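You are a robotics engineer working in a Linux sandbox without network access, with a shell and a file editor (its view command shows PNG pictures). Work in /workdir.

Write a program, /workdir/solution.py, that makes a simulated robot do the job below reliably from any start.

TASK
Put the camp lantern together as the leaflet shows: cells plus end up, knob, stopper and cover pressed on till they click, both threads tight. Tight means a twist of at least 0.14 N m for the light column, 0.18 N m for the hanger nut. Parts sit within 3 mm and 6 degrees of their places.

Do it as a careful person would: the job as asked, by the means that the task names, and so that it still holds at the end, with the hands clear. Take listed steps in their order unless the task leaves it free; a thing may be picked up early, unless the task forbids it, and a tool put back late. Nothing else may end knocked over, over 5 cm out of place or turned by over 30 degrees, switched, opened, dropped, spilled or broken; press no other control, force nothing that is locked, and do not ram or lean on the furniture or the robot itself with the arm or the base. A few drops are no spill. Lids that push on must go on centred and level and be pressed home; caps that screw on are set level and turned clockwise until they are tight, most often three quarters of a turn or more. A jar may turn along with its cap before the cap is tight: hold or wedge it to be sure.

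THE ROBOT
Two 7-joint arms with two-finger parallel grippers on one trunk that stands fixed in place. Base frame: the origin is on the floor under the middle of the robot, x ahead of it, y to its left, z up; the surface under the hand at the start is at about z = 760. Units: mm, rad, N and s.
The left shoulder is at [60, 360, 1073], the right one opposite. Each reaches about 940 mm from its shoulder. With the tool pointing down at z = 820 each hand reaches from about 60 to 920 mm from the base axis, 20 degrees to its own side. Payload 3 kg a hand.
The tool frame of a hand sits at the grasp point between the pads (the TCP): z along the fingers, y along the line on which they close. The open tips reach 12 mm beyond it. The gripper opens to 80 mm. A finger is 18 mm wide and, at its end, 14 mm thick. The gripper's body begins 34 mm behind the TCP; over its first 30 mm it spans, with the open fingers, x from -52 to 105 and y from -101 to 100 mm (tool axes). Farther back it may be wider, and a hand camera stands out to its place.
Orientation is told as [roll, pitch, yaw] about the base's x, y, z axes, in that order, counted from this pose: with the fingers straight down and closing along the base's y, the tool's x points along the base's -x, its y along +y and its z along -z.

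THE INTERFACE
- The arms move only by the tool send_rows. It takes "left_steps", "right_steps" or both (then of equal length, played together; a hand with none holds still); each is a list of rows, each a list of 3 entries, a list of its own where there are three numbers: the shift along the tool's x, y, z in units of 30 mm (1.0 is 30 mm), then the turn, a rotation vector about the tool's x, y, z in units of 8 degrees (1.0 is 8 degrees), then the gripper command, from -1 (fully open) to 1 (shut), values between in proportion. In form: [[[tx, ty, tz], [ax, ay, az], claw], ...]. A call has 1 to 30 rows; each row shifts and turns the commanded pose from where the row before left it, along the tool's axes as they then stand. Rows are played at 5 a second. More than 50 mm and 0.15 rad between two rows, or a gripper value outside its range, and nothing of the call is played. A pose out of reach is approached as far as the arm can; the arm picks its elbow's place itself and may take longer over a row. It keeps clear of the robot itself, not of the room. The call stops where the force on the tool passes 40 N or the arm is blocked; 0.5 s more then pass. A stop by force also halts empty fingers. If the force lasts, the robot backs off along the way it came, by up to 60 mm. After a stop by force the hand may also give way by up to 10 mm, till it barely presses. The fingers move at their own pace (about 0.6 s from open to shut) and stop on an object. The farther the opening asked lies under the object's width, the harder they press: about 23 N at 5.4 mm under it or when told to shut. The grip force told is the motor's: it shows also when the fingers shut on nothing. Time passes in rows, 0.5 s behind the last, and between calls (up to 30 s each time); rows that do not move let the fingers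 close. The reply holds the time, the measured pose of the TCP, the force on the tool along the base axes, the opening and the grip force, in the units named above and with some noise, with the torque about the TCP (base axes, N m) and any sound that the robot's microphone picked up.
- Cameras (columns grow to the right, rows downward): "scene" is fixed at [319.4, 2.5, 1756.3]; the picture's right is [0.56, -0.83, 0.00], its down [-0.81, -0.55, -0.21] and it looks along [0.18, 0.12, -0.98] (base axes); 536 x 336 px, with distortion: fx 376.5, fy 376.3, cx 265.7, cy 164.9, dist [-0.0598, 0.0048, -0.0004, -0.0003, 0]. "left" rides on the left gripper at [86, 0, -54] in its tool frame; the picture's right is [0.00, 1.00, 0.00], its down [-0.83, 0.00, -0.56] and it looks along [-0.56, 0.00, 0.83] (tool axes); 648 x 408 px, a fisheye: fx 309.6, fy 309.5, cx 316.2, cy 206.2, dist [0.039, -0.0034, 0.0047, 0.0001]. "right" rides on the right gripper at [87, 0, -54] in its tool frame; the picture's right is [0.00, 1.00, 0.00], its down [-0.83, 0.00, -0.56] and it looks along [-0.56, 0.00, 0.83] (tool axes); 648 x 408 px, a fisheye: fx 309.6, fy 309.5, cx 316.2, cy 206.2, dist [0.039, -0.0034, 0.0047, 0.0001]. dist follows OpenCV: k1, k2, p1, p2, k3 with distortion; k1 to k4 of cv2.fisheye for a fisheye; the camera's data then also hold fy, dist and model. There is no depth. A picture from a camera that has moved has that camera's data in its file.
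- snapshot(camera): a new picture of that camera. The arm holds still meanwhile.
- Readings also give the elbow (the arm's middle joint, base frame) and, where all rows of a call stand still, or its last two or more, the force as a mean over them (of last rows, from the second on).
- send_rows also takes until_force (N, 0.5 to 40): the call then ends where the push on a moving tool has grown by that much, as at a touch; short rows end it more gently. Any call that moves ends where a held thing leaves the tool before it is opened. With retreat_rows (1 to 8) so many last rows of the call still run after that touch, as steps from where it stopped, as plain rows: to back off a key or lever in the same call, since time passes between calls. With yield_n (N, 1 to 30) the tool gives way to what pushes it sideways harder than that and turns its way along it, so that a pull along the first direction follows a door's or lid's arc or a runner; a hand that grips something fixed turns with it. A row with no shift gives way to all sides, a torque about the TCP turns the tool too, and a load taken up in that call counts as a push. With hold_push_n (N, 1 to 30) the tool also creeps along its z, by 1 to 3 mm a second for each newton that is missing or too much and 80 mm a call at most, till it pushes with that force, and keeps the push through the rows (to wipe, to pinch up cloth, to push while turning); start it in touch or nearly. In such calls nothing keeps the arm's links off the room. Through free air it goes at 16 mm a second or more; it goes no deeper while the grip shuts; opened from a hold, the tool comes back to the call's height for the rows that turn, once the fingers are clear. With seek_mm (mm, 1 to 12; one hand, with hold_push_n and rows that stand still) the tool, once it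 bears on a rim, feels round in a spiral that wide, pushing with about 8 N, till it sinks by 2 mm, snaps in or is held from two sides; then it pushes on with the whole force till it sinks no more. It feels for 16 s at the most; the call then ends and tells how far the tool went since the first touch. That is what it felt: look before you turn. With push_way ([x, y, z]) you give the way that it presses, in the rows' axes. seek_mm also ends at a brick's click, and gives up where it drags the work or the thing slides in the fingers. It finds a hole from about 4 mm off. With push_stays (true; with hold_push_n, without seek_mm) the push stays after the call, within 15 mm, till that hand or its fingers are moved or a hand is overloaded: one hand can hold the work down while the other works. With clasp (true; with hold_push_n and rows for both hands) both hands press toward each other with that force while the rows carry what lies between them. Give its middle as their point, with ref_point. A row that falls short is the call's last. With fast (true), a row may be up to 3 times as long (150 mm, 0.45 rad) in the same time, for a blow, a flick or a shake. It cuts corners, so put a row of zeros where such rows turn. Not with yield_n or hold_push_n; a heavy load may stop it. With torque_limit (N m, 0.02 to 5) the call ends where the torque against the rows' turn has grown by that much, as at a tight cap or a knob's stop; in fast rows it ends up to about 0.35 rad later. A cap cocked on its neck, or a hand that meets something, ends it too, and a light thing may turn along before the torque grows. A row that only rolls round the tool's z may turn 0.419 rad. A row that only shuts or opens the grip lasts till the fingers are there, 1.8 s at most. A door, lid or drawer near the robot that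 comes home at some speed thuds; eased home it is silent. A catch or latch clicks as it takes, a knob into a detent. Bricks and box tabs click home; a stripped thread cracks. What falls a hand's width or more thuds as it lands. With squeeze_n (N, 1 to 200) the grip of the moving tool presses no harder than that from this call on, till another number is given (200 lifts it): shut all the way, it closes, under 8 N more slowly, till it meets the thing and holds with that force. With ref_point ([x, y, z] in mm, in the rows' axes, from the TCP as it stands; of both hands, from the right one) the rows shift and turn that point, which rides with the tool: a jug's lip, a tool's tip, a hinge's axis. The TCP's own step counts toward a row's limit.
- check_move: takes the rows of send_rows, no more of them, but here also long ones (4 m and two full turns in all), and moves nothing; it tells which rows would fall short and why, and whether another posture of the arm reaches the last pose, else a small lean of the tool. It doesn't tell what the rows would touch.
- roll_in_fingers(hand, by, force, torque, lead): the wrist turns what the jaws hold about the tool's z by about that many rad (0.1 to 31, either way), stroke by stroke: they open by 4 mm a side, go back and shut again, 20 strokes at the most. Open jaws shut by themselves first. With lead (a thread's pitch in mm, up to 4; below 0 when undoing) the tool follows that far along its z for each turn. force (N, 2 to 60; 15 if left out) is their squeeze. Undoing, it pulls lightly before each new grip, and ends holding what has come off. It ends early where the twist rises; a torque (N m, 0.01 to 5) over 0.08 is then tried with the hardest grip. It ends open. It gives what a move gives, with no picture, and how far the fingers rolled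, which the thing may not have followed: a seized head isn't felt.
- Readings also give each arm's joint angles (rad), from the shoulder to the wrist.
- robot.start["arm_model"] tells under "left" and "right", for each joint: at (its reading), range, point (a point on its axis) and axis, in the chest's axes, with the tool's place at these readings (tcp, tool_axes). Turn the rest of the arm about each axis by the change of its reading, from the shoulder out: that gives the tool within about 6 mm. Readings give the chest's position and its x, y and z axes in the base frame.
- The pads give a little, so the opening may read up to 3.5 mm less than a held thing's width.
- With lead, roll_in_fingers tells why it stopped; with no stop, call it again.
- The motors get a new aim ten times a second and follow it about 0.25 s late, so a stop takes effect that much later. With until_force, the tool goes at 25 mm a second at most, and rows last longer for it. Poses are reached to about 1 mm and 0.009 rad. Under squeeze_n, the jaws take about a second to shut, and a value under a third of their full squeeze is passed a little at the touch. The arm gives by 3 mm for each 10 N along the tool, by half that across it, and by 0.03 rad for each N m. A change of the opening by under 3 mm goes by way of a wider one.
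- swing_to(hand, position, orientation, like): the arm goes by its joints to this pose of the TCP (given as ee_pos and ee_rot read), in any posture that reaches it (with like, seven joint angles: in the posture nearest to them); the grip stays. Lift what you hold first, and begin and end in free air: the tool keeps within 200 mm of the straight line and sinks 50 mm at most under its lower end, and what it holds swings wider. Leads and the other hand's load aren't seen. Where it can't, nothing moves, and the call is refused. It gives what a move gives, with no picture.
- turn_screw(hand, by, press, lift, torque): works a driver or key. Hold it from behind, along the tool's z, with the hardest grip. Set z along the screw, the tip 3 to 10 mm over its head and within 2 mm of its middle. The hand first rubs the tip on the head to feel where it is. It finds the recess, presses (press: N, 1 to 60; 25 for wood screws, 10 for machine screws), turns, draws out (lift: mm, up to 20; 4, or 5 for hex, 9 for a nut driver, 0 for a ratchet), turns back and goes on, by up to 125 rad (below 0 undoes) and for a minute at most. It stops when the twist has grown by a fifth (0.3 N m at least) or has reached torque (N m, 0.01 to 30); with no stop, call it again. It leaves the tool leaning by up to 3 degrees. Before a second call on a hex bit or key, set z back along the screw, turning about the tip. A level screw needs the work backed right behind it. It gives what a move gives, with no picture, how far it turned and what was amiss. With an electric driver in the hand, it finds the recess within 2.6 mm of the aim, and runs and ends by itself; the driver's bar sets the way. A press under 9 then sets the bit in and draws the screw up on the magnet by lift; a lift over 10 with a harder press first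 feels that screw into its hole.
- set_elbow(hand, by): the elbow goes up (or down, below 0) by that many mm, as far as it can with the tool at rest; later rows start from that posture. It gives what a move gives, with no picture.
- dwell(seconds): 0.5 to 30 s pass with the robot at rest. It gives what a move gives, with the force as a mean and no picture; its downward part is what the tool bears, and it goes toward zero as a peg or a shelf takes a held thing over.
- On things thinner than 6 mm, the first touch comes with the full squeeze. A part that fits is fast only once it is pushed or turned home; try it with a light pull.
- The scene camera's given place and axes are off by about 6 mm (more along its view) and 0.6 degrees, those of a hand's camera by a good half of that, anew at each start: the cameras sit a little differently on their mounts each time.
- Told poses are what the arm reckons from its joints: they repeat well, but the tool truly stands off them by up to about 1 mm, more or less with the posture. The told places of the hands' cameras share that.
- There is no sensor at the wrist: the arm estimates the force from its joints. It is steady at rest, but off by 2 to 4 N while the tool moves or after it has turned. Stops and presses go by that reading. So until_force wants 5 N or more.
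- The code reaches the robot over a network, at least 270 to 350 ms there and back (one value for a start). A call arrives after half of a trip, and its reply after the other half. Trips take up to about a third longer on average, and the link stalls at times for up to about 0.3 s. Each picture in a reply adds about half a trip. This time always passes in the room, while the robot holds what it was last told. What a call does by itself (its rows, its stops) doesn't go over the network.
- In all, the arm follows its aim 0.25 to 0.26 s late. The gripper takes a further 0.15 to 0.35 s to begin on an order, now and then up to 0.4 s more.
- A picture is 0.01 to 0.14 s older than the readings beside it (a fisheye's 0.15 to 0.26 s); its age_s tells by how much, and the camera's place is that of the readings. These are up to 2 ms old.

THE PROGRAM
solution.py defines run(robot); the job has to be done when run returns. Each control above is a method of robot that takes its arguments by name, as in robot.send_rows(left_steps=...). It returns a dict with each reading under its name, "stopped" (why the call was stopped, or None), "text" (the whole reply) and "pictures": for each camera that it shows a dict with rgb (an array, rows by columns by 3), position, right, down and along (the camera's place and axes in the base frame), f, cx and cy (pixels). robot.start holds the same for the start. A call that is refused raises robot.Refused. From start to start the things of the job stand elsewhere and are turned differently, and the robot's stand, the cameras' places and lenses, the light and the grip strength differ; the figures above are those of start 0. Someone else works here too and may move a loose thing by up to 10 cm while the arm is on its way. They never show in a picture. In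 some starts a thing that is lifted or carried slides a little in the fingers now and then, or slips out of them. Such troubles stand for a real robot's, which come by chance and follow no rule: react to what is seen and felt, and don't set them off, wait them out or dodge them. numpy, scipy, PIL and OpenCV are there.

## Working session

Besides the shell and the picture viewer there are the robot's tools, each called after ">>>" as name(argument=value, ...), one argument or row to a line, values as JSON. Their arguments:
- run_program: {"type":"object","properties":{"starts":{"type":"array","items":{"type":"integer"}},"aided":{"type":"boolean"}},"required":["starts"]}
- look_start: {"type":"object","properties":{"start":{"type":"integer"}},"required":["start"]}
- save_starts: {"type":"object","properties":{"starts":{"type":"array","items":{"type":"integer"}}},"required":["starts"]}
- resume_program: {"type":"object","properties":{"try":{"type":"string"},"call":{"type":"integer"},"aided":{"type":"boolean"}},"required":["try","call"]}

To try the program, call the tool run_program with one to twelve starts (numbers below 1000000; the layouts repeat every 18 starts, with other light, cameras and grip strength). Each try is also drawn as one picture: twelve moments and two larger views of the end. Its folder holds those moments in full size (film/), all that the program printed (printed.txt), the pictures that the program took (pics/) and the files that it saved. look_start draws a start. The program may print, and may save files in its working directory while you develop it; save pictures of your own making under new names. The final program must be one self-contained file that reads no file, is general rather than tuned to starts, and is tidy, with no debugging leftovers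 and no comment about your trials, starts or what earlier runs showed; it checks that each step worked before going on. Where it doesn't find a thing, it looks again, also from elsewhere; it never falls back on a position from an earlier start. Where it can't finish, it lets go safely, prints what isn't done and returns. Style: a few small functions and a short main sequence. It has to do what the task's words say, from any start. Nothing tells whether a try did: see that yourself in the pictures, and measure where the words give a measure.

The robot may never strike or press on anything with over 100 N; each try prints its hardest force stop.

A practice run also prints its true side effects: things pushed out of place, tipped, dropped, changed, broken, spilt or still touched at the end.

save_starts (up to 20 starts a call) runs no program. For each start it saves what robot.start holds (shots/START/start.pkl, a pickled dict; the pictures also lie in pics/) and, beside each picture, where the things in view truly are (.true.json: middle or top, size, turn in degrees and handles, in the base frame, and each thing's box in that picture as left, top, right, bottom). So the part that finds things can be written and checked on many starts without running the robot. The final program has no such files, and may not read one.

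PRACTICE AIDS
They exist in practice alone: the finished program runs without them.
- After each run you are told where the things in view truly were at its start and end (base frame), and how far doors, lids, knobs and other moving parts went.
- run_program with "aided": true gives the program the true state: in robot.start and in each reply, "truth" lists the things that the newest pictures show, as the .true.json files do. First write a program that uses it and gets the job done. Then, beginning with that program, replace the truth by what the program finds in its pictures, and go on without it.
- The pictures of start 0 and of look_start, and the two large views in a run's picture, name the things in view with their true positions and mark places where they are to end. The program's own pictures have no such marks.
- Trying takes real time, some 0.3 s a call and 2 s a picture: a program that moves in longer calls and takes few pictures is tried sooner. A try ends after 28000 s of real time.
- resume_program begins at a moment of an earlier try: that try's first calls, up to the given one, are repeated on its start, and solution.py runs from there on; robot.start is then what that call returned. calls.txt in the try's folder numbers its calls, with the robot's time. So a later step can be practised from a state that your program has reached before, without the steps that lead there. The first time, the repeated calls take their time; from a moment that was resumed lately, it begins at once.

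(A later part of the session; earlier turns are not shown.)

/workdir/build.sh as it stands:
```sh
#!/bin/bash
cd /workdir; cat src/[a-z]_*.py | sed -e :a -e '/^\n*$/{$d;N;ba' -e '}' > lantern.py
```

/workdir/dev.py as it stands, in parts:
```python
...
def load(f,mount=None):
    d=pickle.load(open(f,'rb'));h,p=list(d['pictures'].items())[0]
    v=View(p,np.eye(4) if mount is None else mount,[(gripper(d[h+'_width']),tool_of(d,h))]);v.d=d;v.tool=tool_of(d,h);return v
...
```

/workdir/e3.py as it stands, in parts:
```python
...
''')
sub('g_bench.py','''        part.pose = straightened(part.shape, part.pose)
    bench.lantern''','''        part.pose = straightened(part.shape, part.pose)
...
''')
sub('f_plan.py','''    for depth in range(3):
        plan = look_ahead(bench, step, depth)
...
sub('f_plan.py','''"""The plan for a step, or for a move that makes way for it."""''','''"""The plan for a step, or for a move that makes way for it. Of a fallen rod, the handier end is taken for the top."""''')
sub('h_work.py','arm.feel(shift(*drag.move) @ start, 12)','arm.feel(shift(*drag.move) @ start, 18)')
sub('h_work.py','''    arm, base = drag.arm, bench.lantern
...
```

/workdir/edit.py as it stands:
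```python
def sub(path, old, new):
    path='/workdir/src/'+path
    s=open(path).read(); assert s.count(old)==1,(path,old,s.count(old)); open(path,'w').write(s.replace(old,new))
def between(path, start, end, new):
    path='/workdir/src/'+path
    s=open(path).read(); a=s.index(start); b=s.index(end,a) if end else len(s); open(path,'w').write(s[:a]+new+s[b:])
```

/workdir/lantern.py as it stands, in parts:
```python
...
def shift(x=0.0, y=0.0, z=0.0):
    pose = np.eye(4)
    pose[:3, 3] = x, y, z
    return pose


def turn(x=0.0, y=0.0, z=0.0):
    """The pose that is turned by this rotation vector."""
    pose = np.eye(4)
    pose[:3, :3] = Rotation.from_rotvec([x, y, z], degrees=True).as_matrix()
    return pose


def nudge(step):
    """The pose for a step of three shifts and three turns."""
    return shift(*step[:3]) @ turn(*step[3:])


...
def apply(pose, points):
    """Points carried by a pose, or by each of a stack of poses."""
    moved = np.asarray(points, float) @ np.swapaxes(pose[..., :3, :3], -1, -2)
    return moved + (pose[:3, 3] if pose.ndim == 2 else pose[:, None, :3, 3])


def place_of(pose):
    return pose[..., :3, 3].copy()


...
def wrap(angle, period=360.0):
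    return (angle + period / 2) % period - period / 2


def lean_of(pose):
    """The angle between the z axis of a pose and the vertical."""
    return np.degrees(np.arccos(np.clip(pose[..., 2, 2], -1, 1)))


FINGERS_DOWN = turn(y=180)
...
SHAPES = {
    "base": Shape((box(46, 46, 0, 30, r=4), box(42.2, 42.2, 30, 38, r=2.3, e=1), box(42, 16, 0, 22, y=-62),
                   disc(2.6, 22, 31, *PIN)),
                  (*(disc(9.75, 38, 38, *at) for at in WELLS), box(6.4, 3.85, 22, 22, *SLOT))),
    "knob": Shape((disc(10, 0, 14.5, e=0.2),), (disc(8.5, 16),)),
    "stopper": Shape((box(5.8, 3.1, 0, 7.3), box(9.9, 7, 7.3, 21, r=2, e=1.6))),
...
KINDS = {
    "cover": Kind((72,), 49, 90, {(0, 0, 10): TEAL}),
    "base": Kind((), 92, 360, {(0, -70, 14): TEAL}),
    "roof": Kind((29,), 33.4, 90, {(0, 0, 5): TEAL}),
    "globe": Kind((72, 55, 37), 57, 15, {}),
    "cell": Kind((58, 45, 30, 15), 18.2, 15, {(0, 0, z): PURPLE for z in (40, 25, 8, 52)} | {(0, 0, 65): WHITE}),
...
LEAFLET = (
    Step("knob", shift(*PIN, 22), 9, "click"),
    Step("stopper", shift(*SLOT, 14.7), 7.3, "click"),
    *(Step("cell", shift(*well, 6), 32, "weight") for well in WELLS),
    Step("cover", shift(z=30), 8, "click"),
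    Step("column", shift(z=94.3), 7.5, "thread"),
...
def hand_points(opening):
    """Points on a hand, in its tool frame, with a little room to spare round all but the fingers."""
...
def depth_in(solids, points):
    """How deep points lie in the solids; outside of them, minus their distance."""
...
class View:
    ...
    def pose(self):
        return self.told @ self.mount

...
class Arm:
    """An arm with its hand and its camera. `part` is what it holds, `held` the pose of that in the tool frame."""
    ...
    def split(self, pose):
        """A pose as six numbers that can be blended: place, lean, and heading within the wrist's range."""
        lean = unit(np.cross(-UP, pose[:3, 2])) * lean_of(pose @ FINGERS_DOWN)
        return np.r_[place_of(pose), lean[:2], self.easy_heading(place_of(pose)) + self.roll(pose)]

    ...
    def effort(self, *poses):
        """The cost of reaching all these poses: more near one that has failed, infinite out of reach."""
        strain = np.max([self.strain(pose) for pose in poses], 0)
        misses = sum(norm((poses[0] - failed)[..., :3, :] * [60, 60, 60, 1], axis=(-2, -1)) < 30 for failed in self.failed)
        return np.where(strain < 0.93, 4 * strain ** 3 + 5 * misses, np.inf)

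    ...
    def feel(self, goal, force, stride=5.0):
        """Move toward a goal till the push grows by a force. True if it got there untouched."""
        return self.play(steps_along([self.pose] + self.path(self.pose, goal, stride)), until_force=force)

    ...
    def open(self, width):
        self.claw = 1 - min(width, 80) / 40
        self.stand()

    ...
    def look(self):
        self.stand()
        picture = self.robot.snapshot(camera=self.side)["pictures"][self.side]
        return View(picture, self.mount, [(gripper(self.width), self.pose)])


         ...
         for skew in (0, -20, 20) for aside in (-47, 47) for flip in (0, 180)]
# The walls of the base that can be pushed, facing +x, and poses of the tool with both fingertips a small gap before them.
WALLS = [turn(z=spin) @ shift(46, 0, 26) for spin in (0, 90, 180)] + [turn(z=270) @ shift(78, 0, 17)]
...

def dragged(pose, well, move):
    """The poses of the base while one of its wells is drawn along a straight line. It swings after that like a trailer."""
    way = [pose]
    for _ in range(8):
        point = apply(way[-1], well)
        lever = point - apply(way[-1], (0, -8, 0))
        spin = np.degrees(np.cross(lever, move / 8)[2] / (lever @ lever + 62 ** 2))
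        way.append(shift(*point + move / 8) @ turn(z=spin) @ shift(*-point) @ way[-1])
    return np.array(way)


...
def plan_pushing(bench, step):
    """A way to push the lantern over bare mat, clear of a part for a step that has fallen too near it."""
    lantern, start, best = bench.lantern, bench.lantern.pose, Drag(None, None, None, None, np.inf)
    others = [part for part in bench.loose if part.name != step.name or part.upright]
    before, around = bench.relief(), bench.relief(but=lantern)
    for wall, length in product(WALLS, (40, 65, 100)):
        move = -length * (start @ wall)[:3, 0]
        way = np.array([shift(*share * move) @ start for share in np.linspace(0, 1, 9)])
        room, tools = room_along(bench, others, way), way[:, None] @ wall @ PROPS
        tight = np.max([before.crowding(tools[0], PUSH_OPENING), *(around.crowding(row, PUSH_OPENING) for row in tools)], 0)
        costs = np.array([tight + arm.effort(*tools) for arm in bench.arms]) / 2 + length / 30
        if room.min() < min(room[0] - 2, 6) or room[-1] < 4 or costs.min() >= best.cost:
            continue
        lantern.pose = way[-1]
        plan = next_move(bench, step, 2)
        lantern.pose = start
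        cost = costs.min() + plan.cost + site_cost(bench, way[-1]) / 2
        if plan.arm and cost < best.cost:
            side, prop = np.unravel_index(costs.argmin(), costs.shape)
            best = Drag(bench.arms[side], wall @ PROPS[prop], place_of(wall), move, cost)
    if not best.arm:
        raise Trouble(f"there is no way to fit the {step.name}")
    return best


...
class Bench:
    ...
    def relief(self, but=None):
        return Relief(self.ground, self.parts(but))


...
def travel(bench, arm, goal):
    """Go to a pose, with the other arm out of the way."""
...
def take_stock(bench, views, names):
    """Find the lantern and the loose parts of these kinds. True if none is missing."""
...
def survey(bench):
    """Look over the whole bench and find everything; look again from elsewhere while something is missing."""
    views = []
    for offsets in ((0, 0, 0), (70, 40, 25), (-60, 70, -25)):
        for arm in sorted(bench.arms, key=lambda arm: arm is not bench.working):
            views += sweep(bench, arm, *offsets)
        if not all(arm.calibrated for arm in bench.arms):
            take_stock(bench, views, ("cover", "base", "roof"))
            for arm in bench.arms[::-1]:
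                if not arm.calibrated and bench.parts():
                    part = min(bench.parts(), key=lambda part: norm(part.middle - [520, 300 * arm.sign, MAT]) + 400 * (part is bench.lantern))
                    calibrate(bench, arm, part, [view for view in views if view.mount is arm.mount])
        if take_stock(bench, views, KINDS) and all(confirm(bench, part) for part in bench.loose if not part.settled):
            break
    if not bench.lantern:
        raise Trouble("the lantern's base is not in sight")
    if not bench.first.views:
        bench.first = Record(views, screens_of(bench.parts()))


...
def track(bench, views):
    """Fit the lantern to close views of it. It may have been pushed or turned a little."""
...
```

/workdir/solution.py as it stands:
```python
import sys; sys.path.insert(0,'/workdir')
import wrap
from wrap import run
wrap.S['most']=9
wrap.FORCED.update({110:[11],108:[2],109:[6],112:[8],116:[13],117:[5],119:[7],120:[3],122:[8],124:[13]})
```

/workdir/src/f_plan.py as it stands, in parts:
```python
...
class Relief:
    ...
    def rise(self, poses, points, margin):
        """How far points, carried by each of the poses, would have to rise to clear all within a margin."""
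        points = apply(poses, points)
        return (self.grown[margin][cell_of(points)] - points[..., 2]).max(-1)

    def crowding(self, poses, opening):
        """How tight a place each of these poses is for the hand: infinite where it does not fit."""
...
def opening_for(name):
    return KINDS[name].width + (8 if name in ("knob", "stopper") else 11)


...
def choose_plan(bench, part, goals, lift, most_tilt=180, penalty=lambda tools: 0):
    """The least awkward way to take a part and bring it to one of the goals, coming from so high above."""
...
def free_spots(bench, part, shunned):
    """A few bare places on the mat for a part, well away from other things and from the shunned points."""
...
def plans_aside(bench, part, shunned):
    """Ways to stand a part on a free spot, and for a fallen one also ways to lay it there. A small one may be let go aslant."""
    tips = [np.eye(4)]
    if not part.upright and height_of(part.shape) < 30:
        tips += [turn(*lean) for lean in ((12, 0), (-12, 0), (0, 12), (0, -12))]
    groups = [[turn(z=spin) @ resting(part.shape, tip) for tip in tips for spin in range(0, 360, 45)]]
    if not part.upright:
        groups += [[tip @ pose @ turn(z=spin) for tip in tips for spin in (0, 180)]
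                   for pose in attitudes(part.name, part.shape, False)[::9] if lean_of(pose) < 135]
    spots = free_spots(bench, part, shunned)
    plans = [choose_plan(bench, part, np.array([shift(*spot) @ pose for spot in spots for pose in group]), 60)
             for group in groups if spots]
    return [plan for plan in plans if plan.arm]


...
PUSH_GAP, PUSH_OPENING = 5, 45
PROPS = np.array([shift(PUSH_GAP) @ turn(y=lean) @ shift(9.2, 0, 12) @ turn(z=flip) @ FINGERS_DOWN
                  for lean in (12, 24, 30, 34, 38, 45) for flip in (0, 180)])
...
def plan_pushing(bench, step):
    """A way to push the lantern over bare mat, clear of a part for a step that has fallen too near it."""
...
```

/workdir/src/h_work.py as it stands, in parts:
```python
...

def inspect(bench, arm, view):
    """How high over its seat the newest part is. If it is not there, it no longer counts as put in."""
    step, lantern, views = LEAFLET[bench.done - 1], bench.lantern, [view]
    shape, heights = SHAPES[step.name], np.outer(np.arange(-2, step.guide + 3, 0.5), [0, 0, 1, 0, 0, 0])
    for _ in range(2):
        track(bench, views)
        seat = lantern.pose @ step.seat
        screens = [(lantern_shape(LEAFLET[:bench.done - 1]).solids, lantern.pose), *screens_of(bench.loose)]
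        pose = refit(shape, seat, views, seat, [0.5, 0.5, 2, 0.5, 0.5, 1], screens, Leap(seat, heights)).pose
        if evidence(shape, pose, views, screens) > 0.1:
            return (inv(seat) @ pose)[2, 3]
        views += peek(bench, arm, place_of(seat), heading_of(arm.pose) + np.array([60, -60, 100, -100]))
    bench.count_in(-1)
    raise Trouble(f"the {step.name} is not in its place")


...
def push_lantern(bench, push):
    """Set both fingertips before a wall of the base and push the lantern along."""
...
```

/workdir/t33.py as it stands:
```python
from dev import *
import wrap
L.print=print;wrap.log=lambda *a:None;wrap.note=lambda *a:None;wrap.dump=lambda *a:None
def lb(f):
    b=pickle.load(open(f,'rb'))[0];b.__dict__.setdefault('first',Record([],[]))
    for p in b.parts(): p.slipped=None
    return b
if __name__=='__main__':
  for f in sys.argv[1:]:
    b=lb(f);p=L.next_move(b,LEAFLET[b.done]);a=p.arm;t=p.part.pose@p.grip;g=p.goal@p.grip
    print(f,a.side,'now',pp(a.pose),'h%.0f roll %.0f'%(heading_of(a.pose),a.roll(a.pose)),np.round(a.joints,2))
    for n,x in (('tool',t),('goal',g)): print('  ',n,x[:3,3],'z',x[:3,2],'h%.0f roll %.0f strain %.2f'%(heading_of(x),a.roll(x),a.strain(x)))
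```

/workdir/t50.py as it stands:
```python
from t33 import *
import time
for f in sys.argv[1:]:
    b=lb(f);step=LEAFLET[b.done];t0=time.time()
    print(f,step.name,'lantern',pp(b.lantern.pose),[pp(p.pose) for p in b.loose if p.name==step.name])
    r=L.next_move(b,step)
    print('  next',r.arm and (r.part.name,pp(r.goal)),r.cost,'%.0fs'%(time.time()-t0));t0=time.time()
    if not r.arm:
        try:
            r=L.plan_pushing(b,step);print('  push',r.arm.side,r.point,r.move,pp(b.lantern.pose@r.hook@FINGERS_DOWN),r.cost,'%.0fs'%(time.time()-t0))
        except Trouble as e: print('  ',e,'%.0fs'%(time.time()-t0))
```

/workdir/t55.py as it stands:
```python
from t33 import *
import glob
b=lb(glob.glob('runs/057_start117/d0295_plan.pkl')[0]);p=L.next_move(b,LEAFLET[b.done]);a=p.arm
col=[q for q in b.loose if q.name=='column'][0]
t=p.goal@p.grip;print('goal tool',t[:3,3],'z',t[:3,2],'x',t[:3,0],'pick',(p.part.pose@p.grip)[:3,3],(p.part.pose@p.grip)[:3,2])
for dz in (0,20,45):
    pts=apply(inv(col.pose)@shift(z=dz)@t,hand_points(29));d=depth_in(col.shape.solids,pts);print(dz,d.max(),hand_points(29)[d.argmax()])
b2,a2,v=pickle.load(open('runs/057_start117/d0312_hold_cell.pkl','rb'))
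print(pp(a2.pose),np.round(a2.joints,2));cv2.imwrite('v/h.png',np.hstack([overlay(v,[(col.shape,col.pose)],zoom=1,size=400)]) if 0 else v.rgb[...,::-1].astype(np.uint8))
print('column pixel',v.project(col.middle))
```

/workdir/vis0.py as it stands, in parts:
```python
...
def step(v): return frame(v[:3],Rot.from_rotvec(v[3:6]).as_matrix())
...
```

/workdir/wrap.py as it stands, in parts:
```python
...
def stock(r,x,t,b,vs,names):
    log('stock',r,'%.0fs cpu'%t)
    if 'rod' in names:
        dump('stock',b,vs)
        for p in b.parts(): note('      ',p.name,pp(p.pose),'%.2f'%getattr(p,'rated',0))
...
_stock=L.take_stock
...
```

View /workdir/v/h.png

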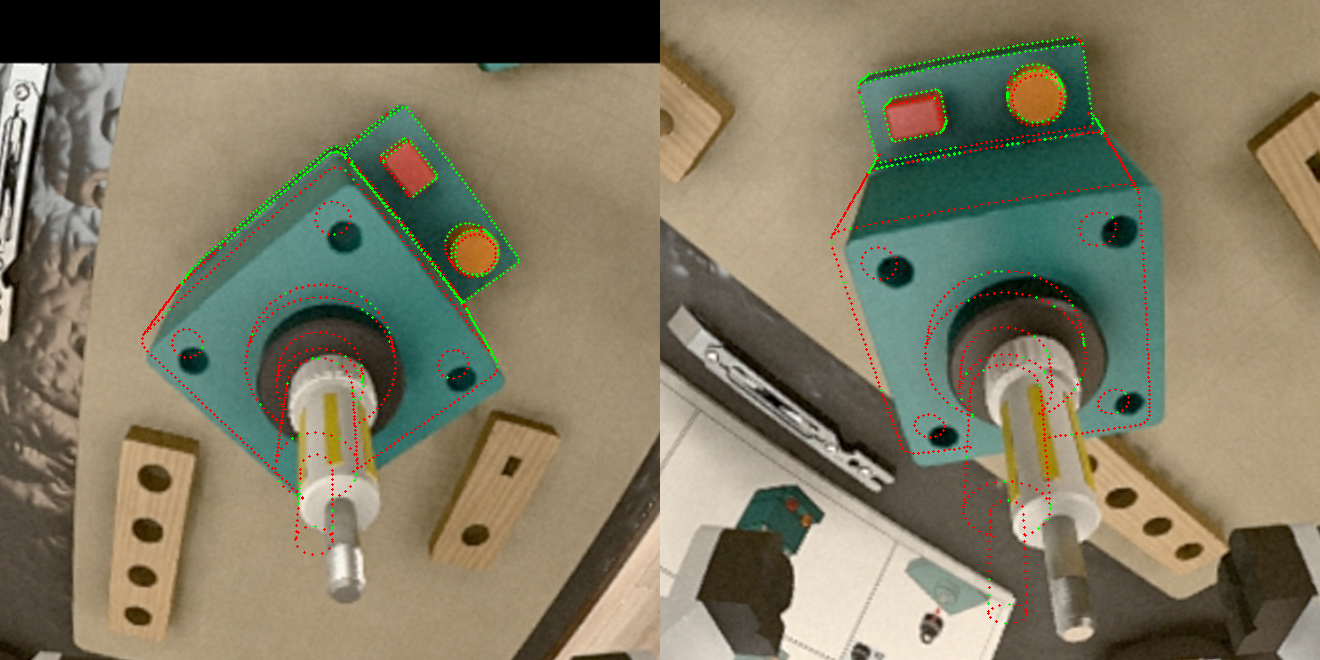

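```bash
cd /workdir; python3 - <<'E'
from edit import *
sub('f_plan.py','''    spots = free_spots(bench, part, shunned)
    plans = [choose_plan(bench, part, np.array([shift(*spot) @ pose for spot in spots for pose in group]), 60)
             for group in groups if spots]
''','''    spots, relief = free_spots(bench, part, shunned), bench.relief(but=part)

    def closeness(tools):
        """Where there is a choice, the hand keeps well away from what it could knock over."""
        return 20 * (relief.rise(tools, hand_points(opening_for(part.name))[::4], 18) > 5)

    plans = [choose_plan(bench, part, np.array([shift(*spot) @ pose for spot in spots for pose in group]), 60, penalty=closeness)
             for group in groups if spots]
''')
sub('h_work.py','''def inspect(bench, arm, view):
''','''def level_cover(bench, arm):
    """Press with the fingertips beside the column, from side after side, till a cover that sits askew clicks."""
    sides = np.array([bench.lantern.pose @ turn(z=spin) @ shift(19, 0, 114) @ PROPS for spin in range(0, 360, 90)])
    costs = np.array([arm.effort(tools) + bench.relief().crowding(tools, PUSH_OPENING) for tools in sides])
    for side in np.argsort(costs.min(1)):
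        if np.isfinite(costs[side].min()) and not bench.snapped:
            tool = sides[side, costs[side].argmin()]
            travel(bench, arm, shift(z=40) @ tool)
            arm.open(PUSH_OPENING)
            arm.feel(shift(z=-24) @ tool, 14, stride=3)
            arm.rise(70)
    return arm.look()


def inspect(bench, arm, view):
''')
sub('h_work.py','''            return (inv(seat) @ pose)[2, 3]
''','''            return (inv(seat) @ pose)[2, 3]
        if step.name == "column" and bench.sprung:
            views = [level_cover(bench, arm)]
''')
E
./build.sh
cat > t57.py <<'E'
from t33 import *
import glob
from scipy.spatial.transform import Rotation as R
class Fake:
    class Refused(Exception): pass
    def __init__(s,b,view): s.b=b;s.view=view
    def send_rows(s,**k):
        side='left' if 'left_steps' in k else 'right';a=[x for x in s.b.arms if x.side==side][0];T=a.pose
        for r in k[side+'_steps']:
            assert norm(r[0])*30<=50.1 and (norm(r[1])*8<=8.6 or norm(r[1][:2])<1e-6) and -1<=r[2]<=1,r
            T=T@nudge(np.r_[np.array(r[0])*30,np.array(r[1])*8])
        if 'until_force' in k:
            tip=apply(T,hand_points(round(a.width)));low=tip[tip[:,2].argmin()]
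            print('  feel',side,'low tip in lantern',apply(inv(s.b.lantern.pose),low),'lean %.0f'%lean_of(T@FINGERS_DOWN),'nearest to column',depth_in(SHAPES['column'].solids,apply(inv(s.b.lantern.pose@LEAFLET[7].seat),tip)).max())
        return {side+'_ee_pos':T[:3,3],side+'_ee_rot':R.from_matrix((T@inv(FINGERS_DOWN))[:3,:3]).as_euler('xyz'),side+'_width':40*(1-r[2]),side+'_ft_force':[0,0,0],side+'_ft_torque':[0,0,0],side+'_joint angles':a.joints,'stopped':None,'text':''}
b,vs=pickle.load(open('runs/057_start120/d0453_track.pkl','rb'));L.track(b,vs)
for a in b.arms: a.robot=Fake(b,vs[0])
Arm.look=lambda a:vs[0]
print(b.sprung,L.level_cover(b,b.working))
b=lb('runs/056_start110/d0641_stock.pkl')
for a in b.arms: a.robot=Fake(b,vs[0])
L.track=lambda *a:None
p=L.plan_pushing(b,LEAFLET[b.done]);s=b.lantern.pose.copy();L.push_lantern(b,p);print(p.move,place_of(b.lantern.pose-s))
E
(python3 t57.py; python3 t55.py | head -4; python3 t50.py runs/055_start97/d0051_stock.pkl runs/057_start117/d0266_stock.pkl ) > o1.txt 2>&1 &
cd /workdir; timeout 100 python3 t2.py 18 19 20 21 22 23 24 25 26 27 28 29 30 31 32 33 34 35; wait; cat o1.txt
```

```text
0 [528.  55.] 82 site 13 knob:l20(7) [column->[503. 236.] lean 0 l0(14)] stopper:l30(10) 2s
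1 [677.  52.] 117 site 7 rod:l30(7) 1s
2 [758. -30.] 88 site 20 DRAW r [-50.   0.] -10 ->10 roll 93 (0s) knob:r20(6) [globe->[ 565. -328.] lean 0 r0(12)] stopper:r10(8) cell:l10(3) cell:l10(4) rod:r10(4) 2s
3 [599. 111.] 8 site 4 [cell->[ 452. -104.] lean 90 l90(11)] [cell->[ 419. -104.] lean 0 l48(6)] 4s
4 [679. 102.] 85 site 7 knob:l10(5) rod:r10(6) 1s
5 [782. -53.] 159 site 47 DRAW l [-130.    0.] 26 ->5 roll 71 (1s) 1s
6 [666. 107.] 73 site 20 DRAW r [-69.  58.] 6 ->5 roll 56 (0s) stopper:l10(5) 1s
7 [603. 108.] -172 site 7 1s
8 [572.  32.] 6 site 6 stopper:r10(5) 1s
9 [707. -16.] -37 site 7 [stopper->[445. -10.] lean 0 r20(9)] rod:r10(4) rod:l10(5) 2s
10 [708.  -3.] -91 site 7 stopper:l10(5) rod:r10(5) 1s
11 [751.  66.] -66 site 9 DRAW l [-47.  17.] 4 ->5 roll 52 (0s) rod:l10(6) rod:l20(6) roof:r10(3) 1s
12 [825. -43.] -5 site 46 DRAW r [-130.    0.] -14 ->8 roll 96 (1s) knob:r10(4) stopper:r10(6) cell:l10(4) 1s
13 [657.  30.] -99 site 5 1s
14 [616.  -4.] 79 site 15 DRAW r [-38.  32.] -17 ->5 roll 85 (0s) stopper:r10(5) 1s
15 [617.  22.] 76 site 9 DRAW r [-47.  17.] -12 ->5 roll 78 (1s) [cell->[538. 288.] lean 90 l75(12)] [cell->[418.  -5.] lean 0 l48(6)] 4s
16 [652.   0.] -90 site 6 stopper:r20(7) 1s
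17 [678.  68.] -67 site 4 [globe->[586. 256.] lean 0 l0(7)] rod:l10(4) 2s
  feel right low tip in lantern [-40.   33.7  80.8] lean 30 nearest to column 2.5675653025630423
Traceback (most recent call last):
  File "/workdir/t57.py", line 19, in <module>
    print(b.sprung,L.level_cover(b,b.working))
                   ~~~~~~~~~~~~~^^^^^^^^^^^^^
  File "/workdir/lantern.py", line 1641, in level_cover
    arm.feel(shift(z=-24) @ tool, 14, stride=3)
    ~~~~~~~~^^^^^^^^^^^^^^^^^^^^^^^^^^^^^^^^^^^
  File "/workdir/wrap.py", line 103, in feel
    r=_feel(a,goal,force,stride);log('  feel',force,'free' if r else 'TOUCH','short',(a.pose-goal)[:3,3],'F',np.array(S['last'][a.side+'_ft_force']));return r
                                                                                                                      ~^^^^^^^^
KeyError: 'last'
goal tool [542.2 -54.6 785.9] z [ 0.   0.5 -0.9] x [-0.  -0.9 -0.5] pick [719.5  74.  785.9] [ 0.3 -0.4 -0.9]
0 -18.135459442042624 [-23.   99.8 -31. ]
20 -21.94598778861782 [-23.   99.8 -31. ]
45 -26.256305018712126 [-23.   99.8 -31. ]
runs/055_start97/d0051_stock.pkl knob lantern [603.2 107.6 766. ] yaw -172.4 lean 0.0 ['[398.   84.8 766. ] yaw -4.0 lean 0.0']
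  next ('knob', '[616.6 173.  788. ] yaw -22.4 lean 0.0') 1.7000000000000002 0s
runs/057_start117/d0266_stock.pkl cell lantern [706.4 -16.5 766. ] yaw -37.5 lean 0.0 ['[713.9  80.9 774.9] yaw 130.2 lean 90.3']
  next ('column', '[444.8 -92.2 766. ] yaw 0.0 lean 0.0') 18.527458340870062 7s
```

```bash
cd /workdir; sed -n 140,371p src/e_scan.py
```

```text
def sharpness(colours):
    roots = np.sqrt(cv2.GaussianBlur(colours, None, 0.5) + 4)
    return np.sqrt(cv2.transform(cv2.Sobel(roots, -1, 0, 1) ** 2 + cv2.Sobel(roots, -1, 1, 0) ** 2, np.ones((1, 3))))


def probes(shape):
    """Points throughout a shape, and points in a layer round it."""
    radius, half = max(solid.a for solid in shape.solids), height_of(shape) / 2
    pitch = np.clip((radius ** 2 * half / 10) ** (1 / 3), 4, max(4, half / 1.5))
    points = grid(radius + 5 + pitch, radius + 5 + pitch, half + 5 + pitch, pitch=pitch) + half * UP
    depth = depth_in(shape.solids, points)
    layer = points[(depth < -3) & (depth > -3 - pitch)]
    return points[depth > 0.4], layer[::len(layer) // 150 + 1]


@lru_cache(maxsize=None)
def scatter(count, length, angle):
    """Poses strewn about the origin, the first of them right at it."""
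    steps = np.random.default_rng(0).normal(size=(count, 6)) * np.repeat([length, angle], 3)
    return np.array([np.eye(4), *map(nudge, steps)])


# The first survey's views, and the parts as they stood then.
Record = namedtuple("Record", "views screens")
# Parts that are told by their colour wherever they fall, and how widely the attitudes that they fall into vary.
VIVID, TUMBLE = {"cell": PURPLE, "cover": TEAL, "roof": TEAL}, {"cell": 90, "column": 90, "rod": 90, "cover": 15, "roof": 15}


class Scan:
    """Views of the bench, laid over one another at a height: what is truly at that height comes out sharp."""

    def __init__(self, views, first):
        self.views, self.first, self.levels, self.beige = views, first, {}, {}
        for view in views:
            colours, weight = self.laid(view, MAT)
            red, green, blue = (tones := np.log(colours[weight > 0.7] + 8)).T
            beige = tones[(red - blue > 0.2) & (red > green) & (red - green < 0.3) & (green > 4.2)]
            self.beige[view] = np.median(beige, 0) if len(beige) > 2000 else np.log(BEIGE, dtype=np.float32)
        labels, count = ndimage.label(ndimage.binary_opening(self.votes(())[0] > 0.5, iterations=3))
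        patches = [np.argwhere(labels == k + 1) for k in range(count)]
        patches = [patch for patch in patches if len(patch) * CELL ** 2 > 250 ** 2]
        if not patches:
            raise Trouble("the mat is not in sight")
        beyond_floor = max(patches, key=lambda patch: patch[:, 0].mean())
        corners = cv2.boxPoints(cv2.minAreaRect(beyond_floor[:, ::-1].astype(np.int32)))
        self.mat = cv2.fillConvexPoly(np.zeros(CELLS, np.uint8), np.rint(corners).astype(np.int32), 1) > 0
        self.aside = distance_from(self.mat)

    def laid(self, view, z, screens=()):
        """The colour of each cell in a view, and how well the view shows it."""
        points = floor_plan(z, 4 if screens else 8)
        shown = view.shows(points.reshape(-1, 3), screens).reshape(points.shape[:2])
        weight = ndimage.binary_erosion(shown, border_value=1) * 300 / norm(points - place_of(view.pose), axis=2)
        pixels, weight = (cv2.resize(coarse.astype(np.float32), CELLS[::-1]) for coarse in (view.project(points), weight))
        return sample(view.rgb, pixels), weight

    def votes(self, screens):
        """For each cell, the shares of the views in which it looks like the mat, and like neither mat nor table."""
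        mat, other, total = 0, 0, 0.05
        for view in self.views:
            colours, weight = self.laid(view, MAT, screens)
            tones = np.log(cv2.blur(colours, (3, 3)) + 8) - self.beige[view]
            light = tones.mean(2)
            like = (norm(tones - light[..., None], axis=2) < 0.06) & (light > -0.5) & (light < 0.25)
            mat, other, total = mat + weight * like, other + weight * (~like & (light > -0.5)), total + weight
        return mat / total, other / total

    def ground(self, parts):
        """The height of all but the parts. What is not bare is taken to be the higher, the wider it is."""
        clutter = ndimage.binary_opening(self.votes(screens_of(parts))[1] > 0.7, iterations=2)
        clutter[:self.mat.any(1).argmax()] = False
        clutter = ndimage.binary_fill_holes(clutter) & (grown(heights_of(parts), 6) == 0)
        heights = MAT + np.maximum(14, 1.3 * distance_from(~clutter))
        return np.where(clutter, heights, np.where(self.mat, MAT, TABLE)).astype(np.float32)

    def level(self, z):
        """The tone of each cell, and its edge as a vector at twice the edge's angle."""
        z = TABLE + 3 * round((z - TABLE) / 3)
        if z not in self.levels:
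            tones, edge, total = 0, 0, 1e-3
            for view in self.views:
                colours, weight = self.laid(view, z)
                dx, dy = (cv2.Sobel(np.sqrt(colours + 4), -1, *way) for way in ((0, 1), (1, 0)))
                xx, xy, yy = (cv2.transform(square, np.ones((1, 3))) for square in (dx * dx, dx * dy, dy * dy))
                edge = edge + np.dstack([xx - yy, 2 * xy]) * (weight / (xx + yy + 12))[..., None]
                tones, total = tones + (np.log(colours + 8) - self.beige[view]) * weight[..., None], total + weight
            edge = cv2.GaussianBlur(edge / (total[..., None] + 0.5), None, 0.6)
            tones = tones / total[..., None] + np.log(BEIGE, dtype=np.float32)
            self.levels[z] = [np.rint(layer * 1000).astype(np.int16).reshape(-1, layer.shape[2]) for layer in (tones, edge)]
        return self.levels[z]

    def read(self, layer, point, cells):
        """The tone (layer 0) or the edge (1) at a point, when its origin is moved over each of the cells."""
        moved = cells + int(np.rint(point[:2] / CELL) @ [CELLS[1], 1])
        return self.level(point[2])[layer].take(moved, 0, mode="clip") * np.float32(0.001)

    def colour_fit(self, name, pose, cells, most=None):
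        spots = list(KINDS[name].spots.items())[:most]
        fits = [likeness(self.read(0, apply(pose, spot), cells), colour) for spot, colour in spots]
        return np.mean(fits, 0) if fits else np.full(len(cells), 0.9)

    def outline_fit(self, shape, pose, cells):
        points, ways = edges(shape, pose[2, :3] * 3e3, 5.0)
        marks = [mark for mark in zip(apply(pose, points), ways @ pose[:2, :3].T @ [1, 1j]) if mark[0][2] < MAT + 105]
        marks = marks[::len(marks) // 80 + 1]
        return sum(self.read(1, point, cells) @ -np.complex64([way * way]).view(np.float32) for point, way in marks) / len(marks)

    def guesses(self, name, shape, upright, known):
        """The likeliest poses of a part, away from the known parts."""
        rests = [shift(z=z) @ pose for pose in attitudes(name, shape, upright) for z in (TABLE, MAT)]
        free = np.flatnonzero((grown(heights_of(known), 4) == 0) & (self.aside < 200))
        score, which = np.zeros(CELLS), np.zeros(CELLS, int)
        for k, rest in enumerate(rests):
            cells = free[self.colour_fit(name, rest, free, 1) > 0.02]
            fit = self.outline_fit(shape, rest, cells) + 0.4 * self.colour_fit(name, rest, cells).clip(0, 0.7) - self.aside.flat[cells] / 1000
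            better = fit > score.flat[cells]
            score.flat[cells[better]], which.flat[cells[better]] = fit[better], k
        peaks = np.argwhere((score > 0.1) & (score == ndimage.maximum_filter(score, 9)))
        peaks = peaks[np.argsort(-score[tuple(peaks.T)])][:16]
        return [shift(*ORIGIN + (peak + 0.5) * CELL) @ rests[which[tuple(peak)]] for peak in peaks]

    def signs(self, view, name, known):
        """For each cell of the mat, from -1 to 1: whether the view shows a part of this kind before it.
        The sign is the part's colour, or else edges that the first survey did not show from the same place."""
        colours, weight = self.laid(view, MAT)
        hidden = covered(view, screens_of(known))
        if name in VIVID:
            tones = np.log(colours + 8) - self.beige[view] + np.log(BEIGE, dtype=np.float32)
            signs = (6 * likeness(tones.reshape(-1, 3), VIVID[name]).reshape(CELLS) - 1).clip(-0.7, 1)
            return (weight > 0.1) * ~hidden * signs
        for old in self.first.views:
            if norm(place_of(old.pose - view.pose)) < 8:
                then, old_weight = self.laid(old, MAT)
                then = grown(sharpness(then), 1.5)
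                for part in known:
                    points = edges(part.shape, apply(inv(part.pose), place_of(view.pose)))[0]
                    for cell in cast(view, apply(part.pose, points)).tolist():
                        cv2.circle(then, cell, 2, 99, -1)
                signs = cv2.morphologyEx((sharpness(colours) - 1.2 * then).clip(0, 6) / 3 - 1, cv2.MORPH_CLOSE, np.ones((3, 3)))
                trust = np.where(signs > 0, 1 - 0.6 * (hidden | covered(old, self.first.screens)), (2 - then / 6).clip(0, 1) * ~hidden)
                return (np.minimum(weight, old_weight) > 0.1) * trust * signs
        return np.zeros(CELLS)

    def cloud(self, name, known):
        """How far the views agree on such signs, in cubes of two cells from the table up."""
        cloud = np.zeros((66, CELLS[0] // 2, CELLS[1] // 2), np.float32)
        for view in self.views:
            signs = cv2.resize(self.signs(view, name, known).astype(np.float32), cloud.shape[:0:-1], interpolation=cv2.INTER_AREA)
            eye = place_of(view.pose)
            row, column = (eye[:2] - ORIGIN) / (2 * CELL) - 0.5
            for k, layer in enumerate(cloud):
                scale = (eye[2] - TABLE - 2 * CELL * k) / (eye[2] - MAT)
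                layer += cv2.warpAffine(signs, np.c_[scale * np.eye(2), (1 - scale) * np.array([column, row])], signs.shape[::-1])
        return np.tanh(cloud / 2)

    def sightings(self, name, shape, known):
        """Poses of a fallen part, however it lies or leans, and how well each fills the cloud of signs."""
        cloud, corner = self.cloud(name, known), np.r_[ORIGIN + CELL, TABLE]
        (inner, layer), rim, middle = probes(shape), hull_of(shape._replace(bulk=()))[::3], shift(z=height_of(shape) / 2)
        floor, tops, tumble = np.where(self.mat, MAT, TABLE), heights_of(known), TUMBLE.get(name, 0)

        def fill(poses):
            cubes = (apply(poses, np.vstack([inner, layer])) - corner) / (2 * CELL)
            signs = ndimage.map_coordinates(cloud, cubes.T[[2, 0, 1]], order=1, mode="nearest")
            points = apply(poses, rim)
            cells, heights = cell_of(points), points[..., 2]
            sunk, aloft = (floor[cells] - heights).max(1), (heights - np.maximum(floor, tops)[cells]).min(1)
            inside = (tops[cell_of(apply(poses, inner))] > apply(poses, inner)[..., 2] + 3).mean(1) * (name != "cover")
            return (signs[:len(inner)].mean(0) - 0.7 * signs[len(inner):].clip(0).mean(0) - 0.03 * sunk.clip(0) - 0.008 * aloft.clip(0)
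                    - 0.4 * inside - 0.1 * abs(np.sin(np.radians(2 * lean_of(poses)))))

        density, found = ndimage.uniform_filter(cloud.clip(0), 3), []
        peaks = np.argwhere((density > 0.25) & (density == ndimage.maximum_filter(density, 7)))
        tips = np.vstack([scatter(100, 0, tumble) @ turn(z=spin) for spin in range(0, 90, 15)] + [scatter(600, 0, tumble)])
        for seed in corner + 2 * CELL * peaks[np.argsort(-density[tuple(peaks.T)])][:, [1, 2, 0]]:
            if len(found) < 8 and all(depth_in(shape.solids, apply(inv(pose), seed)) < -15 for _, pose in found):
                poses = np.vstack([shift(*seed) @ tips @ shift(*-point) for point in inner[::len(inner) // 12 + 1]])
                for size in (4, 4, 3, 2, 1, 1):
                    poses = poses[fill(poses).argmax()] @ middle @ scatter(400, size, size * bool(tumble)) @ inv(middle)
                found.append((fill(poses).max(), poses[fill(poses).argmax()]))
        return sorted((entry for entry in found if entry[0] > 0.15), key=lambda entry: -entry[0])

    def rating(self, part, screens):
        """How well edges, colours and place speak for a part: beyond doubt from about 0.35 on."""
        cell = cell_of(part.middle)
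        colours = self.colour_fit(part.name, shift(*-part.middle[:2]) @ part.pose, np.array([cell[0] * CELLS[1] + cell[1]]))[0]
        odd = self.aside[cell] / 3000 + (lean_of(part.pose) > 45) * (0.08 if part.name in ("globe", "nut") else 0.02)
        if part.name == "rod" and not part.upright:
            # It mirrors the room, so its colour tells nothing. Edges that run on beyond its ends are another thing's.
            colours = 0.9
            odd += max(0, *(evidence(part.shape, part.pose @ shift(z=z), self.views, screens) for z in (-90, 90)))
        return evidence(part.shape, part.pose, self.views, screens) + 0.15 * colours - odd

    def find(self, name, shape, count, known, may_lie, last_seen):
        """Rated candidates for the parts of a kind, best first. Where one was last seen it is likelier to be;
        what looked the same at the first survey and was taken for no part then is less likely to be one."""
        screens, rated, sightings = screens_of(known), [], []

        def rate(pose, seen_there=False):
            part = Part(name, shape, locate(Part(name, shape, pose), self.views, screens, 3 + KINDS[name].width / 25))
            rating = self.rating(part, screens)
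            if self.first.views and rating < 0.35 and not seen_there:
                rating -= np.clip(evidence(shape, part.pose, *self.first), 0, 0.12)
            rated.append((rating + 0.06 * seen_there, part))

        def guess(upright):
            poses = self.guesses(name, shape, upright, known)
            for pose in poses[:count] + sorted(poses[count:], key=lambda pose: -self.rating(Part(name, shape, pose), screens))[:3]:
                rate(pose)

        def best(least):
            found, bonus = [], lambda part: max([0] + [fill / 4 for fill, pose in sightings if part.is_at(pose, 16)])
            for rating, part in sorted(((rating + bonus(part), part) for rating, part in rated), key=lambda entry: -entry[0]):
                if rating > least and all(depth_in(shape.solids, apply(inv(p.pose), part.middle)) < -7 for _, p in found):
                    found.append((rating, part))
            return found

        def in_doubt():
            return may_lie and (len(best(0.33)) < count or name in ("stopper", "knob"))

        for pose in last_seen:
            rate(pose, True)
        guess(True)
        if in_doubt() and name != "globe":
            sure = [part for _, part in best(0.33)] * (count > 1)
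            sightings += self.sightings(name, shape, known + sure)[:count - len(sure) + 2]
            sightings += [(fill, pose @ shift(z=70) @ turn(x=180)) for fill, pose in sightings if name == "column"]
            for _, pose in sightings:
                rate(pose)
        if in_doubt() or may_lie and name == "nut" and sightings:
            guess(False)
        return best(0.2)
```

```bash
cd /workdir; python3 - <<'E'
from edit import *
between('f_plan.py','# The walls of the base that can be pushed','def dragged(','''# The walls of the base that can be pushed, facing +x.
WALLS = [turn(z=spin) @ shift(46, 0, 26) for spin in (0, 90, 180)] + [turn(z=270) @ shift(78, 0, 17)]
PUSH_GAP, PUSH_OPENING = 5, 45


def props(*leans):
    """Poses of the tool with both fingertips a small gap before a wall, leaning away from it by these angles."""
    return np.array([shift(PUSH_GAP) @ turn(y=lean) @ shift(9.2, 0, 12) @ turn(z=flip) @ FINGERS_DOWN
                     for lean in leans for flip in (0, 180)])


''')
sub('f_plan.py','''    before, around = bench.relief(), bench.relief(but=lantern)
''','''    before, around, leaning = bench.relief(), bench.relief(but=lantern), props(12, 24, 30, 34, 38, 45)
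''')
sub('f_plan.py','way[:, None] @ wall @ PROPS','way[:, None] @ wall @ leaning')
sub('f_plan.py','wall @ PROPS[prop]','wall @ leaning[prop]')
sub('h_work.py','shift(19, 0, 114) @ PROPS','shift(20, 0, 114) @ props(42, 48)')
sub('g_bench.py','''        if take_stock(bench, views, KINDS) and''','''        if take_stock(bench, views, KINDS) and''')
E
./build.sh; sed -i 's/^class Fake:/wrap.S["last"]={"left_ft_force":0,"right_ft_force":0}\nclass Fake:/' t57.py; python3 t57.py; grep -n PROPS lantern.py
```

```text
  feel right low tip in lantern [  -9.9 -156.1   50. ] lean 42 nearest to column -16.071744969885412
  feel right low tip in lantern [-38.7  33.7  77.7] lean 42 nearest to column -2.6982510668094397
True <lantern.View object at 0x7f24f2efd160>
  feel right low tip in lantern [-187.6   -9.9   14.1] lean 30 nearest to column -24.12620644339587
  feel right low tip in lantern [-117.6   -9.9   14.1] lean 30 nearest to column 7.833836592105172
[15.2 63.2 -0. ] [15.2 63.2  0. ]
```

```bash
cd /workdir; ./build.sh; cp lantern.py solution.py; rm -rf src_bak8; cp -r src src_bak8; python3 -c "import solution; print('ok')"; free -m; ps aux --sort=-rss | head -5 | cut -c1-150; awk 'length>135' solution.py | wc -l; wc -l solution.py; grep -n "open(\|import " solution.py | grep -v "arm.open\|def open"; grep -h "end cpu" runs/057*/log.txt
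```

```text
ok
               total        used        free      shared  buff/cache   available
Mem:            3984         404        3195          13         640        3580
Swap:              0           0           0
USER       PID %CPU %MEM    VSZ   RSS TTY      STAT START   TIME COMMAND
root         1  0.3  0.3  67380 15076 ?        S<Ll Dec23   4:34 /process_api --firecracker-init --addr 0.0.0.0:2024 --max-ws-buffer-size 32768 --bloc
agent      444  0.0  0.1   6244  5252 ?        Ss   Dec23   0:01 bash /dev/fd/3
agent    22624  0.0  0.1   7112  4240 ?        R    01:52   0:00 ps aux --sort=-rss
2
1891 solution.py
8:import re
9:from collections import namedtuple
10:from contextlib import suppress
11:from functools import lru_cache
12:from itertools import product
14:import cv2
15:import numpy as np
16:from numpy.linalg import inv, norm
17:from scipy import ndimage
18:from scipy.spatial.transform import Rotation
[680 1266s] end cpu 101
[528 1240s] end cpu 463
[761 1397s] end cpu 125
[702 1264s] end cpu 131
[696 1377s] end cpu 214
[781 1820s] end cpu 700
[804 1382s] end cpu 108
[670 1175s] end cpu 124
[1098 2642s] end cpu 1051
[761 1474s] end cpu 163
[691 1221s] end cpu 108
[672 1170s] end cpu 92
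```

```bash
cd /workdir; for d in runs/057*; do echo $d $(ls -l --time-style=+%H:%M:%S $d/d00*stock.pkl | head -1 | awk '{print $6}') $(ls -l --time-style=+%H:%M:%S $d/log.txt | awk '{print $6}'); done; cat > t58.py <<'E'
import sys,pickle,resource,glob
from t33 import *
b,vs=pickle.load(open('runs/057_start118/'+sorted(f.split('/')[-1] for f in glob.glob('runs/057_start118/d*stock.pkl'))[0],'rb'))
print(resource.getrusage(0).ru_maxrss//1024)
wrap._stock(b,vs,KINDS);print(resource.getrusage(0).ru_maxrss//1024)
E
python3 t58.py
```

```text
runs/057_start108 00:43:06 01:10:27
runs/057_start109 00:39:04 01:10:11
runs/057_start110 00:41:22 01:13:00
runs/057_start112 00:42:58 01:11:07
runs/057_start116 00:38:26 01:09:50
runs/057_start117 00:43:36 01:28:10
runs/057_start118 00:40:46 01:13:53
runs/057_start119 00:39:51 01:07:12
runs/057_start120 00:39:08 01:45:22
runs/057_start122 00:38:19 01:13:56
runs/057_start124 00:40:33 01:08:31
runs/057_start141 00:40:05 01:05:53
113
372
```

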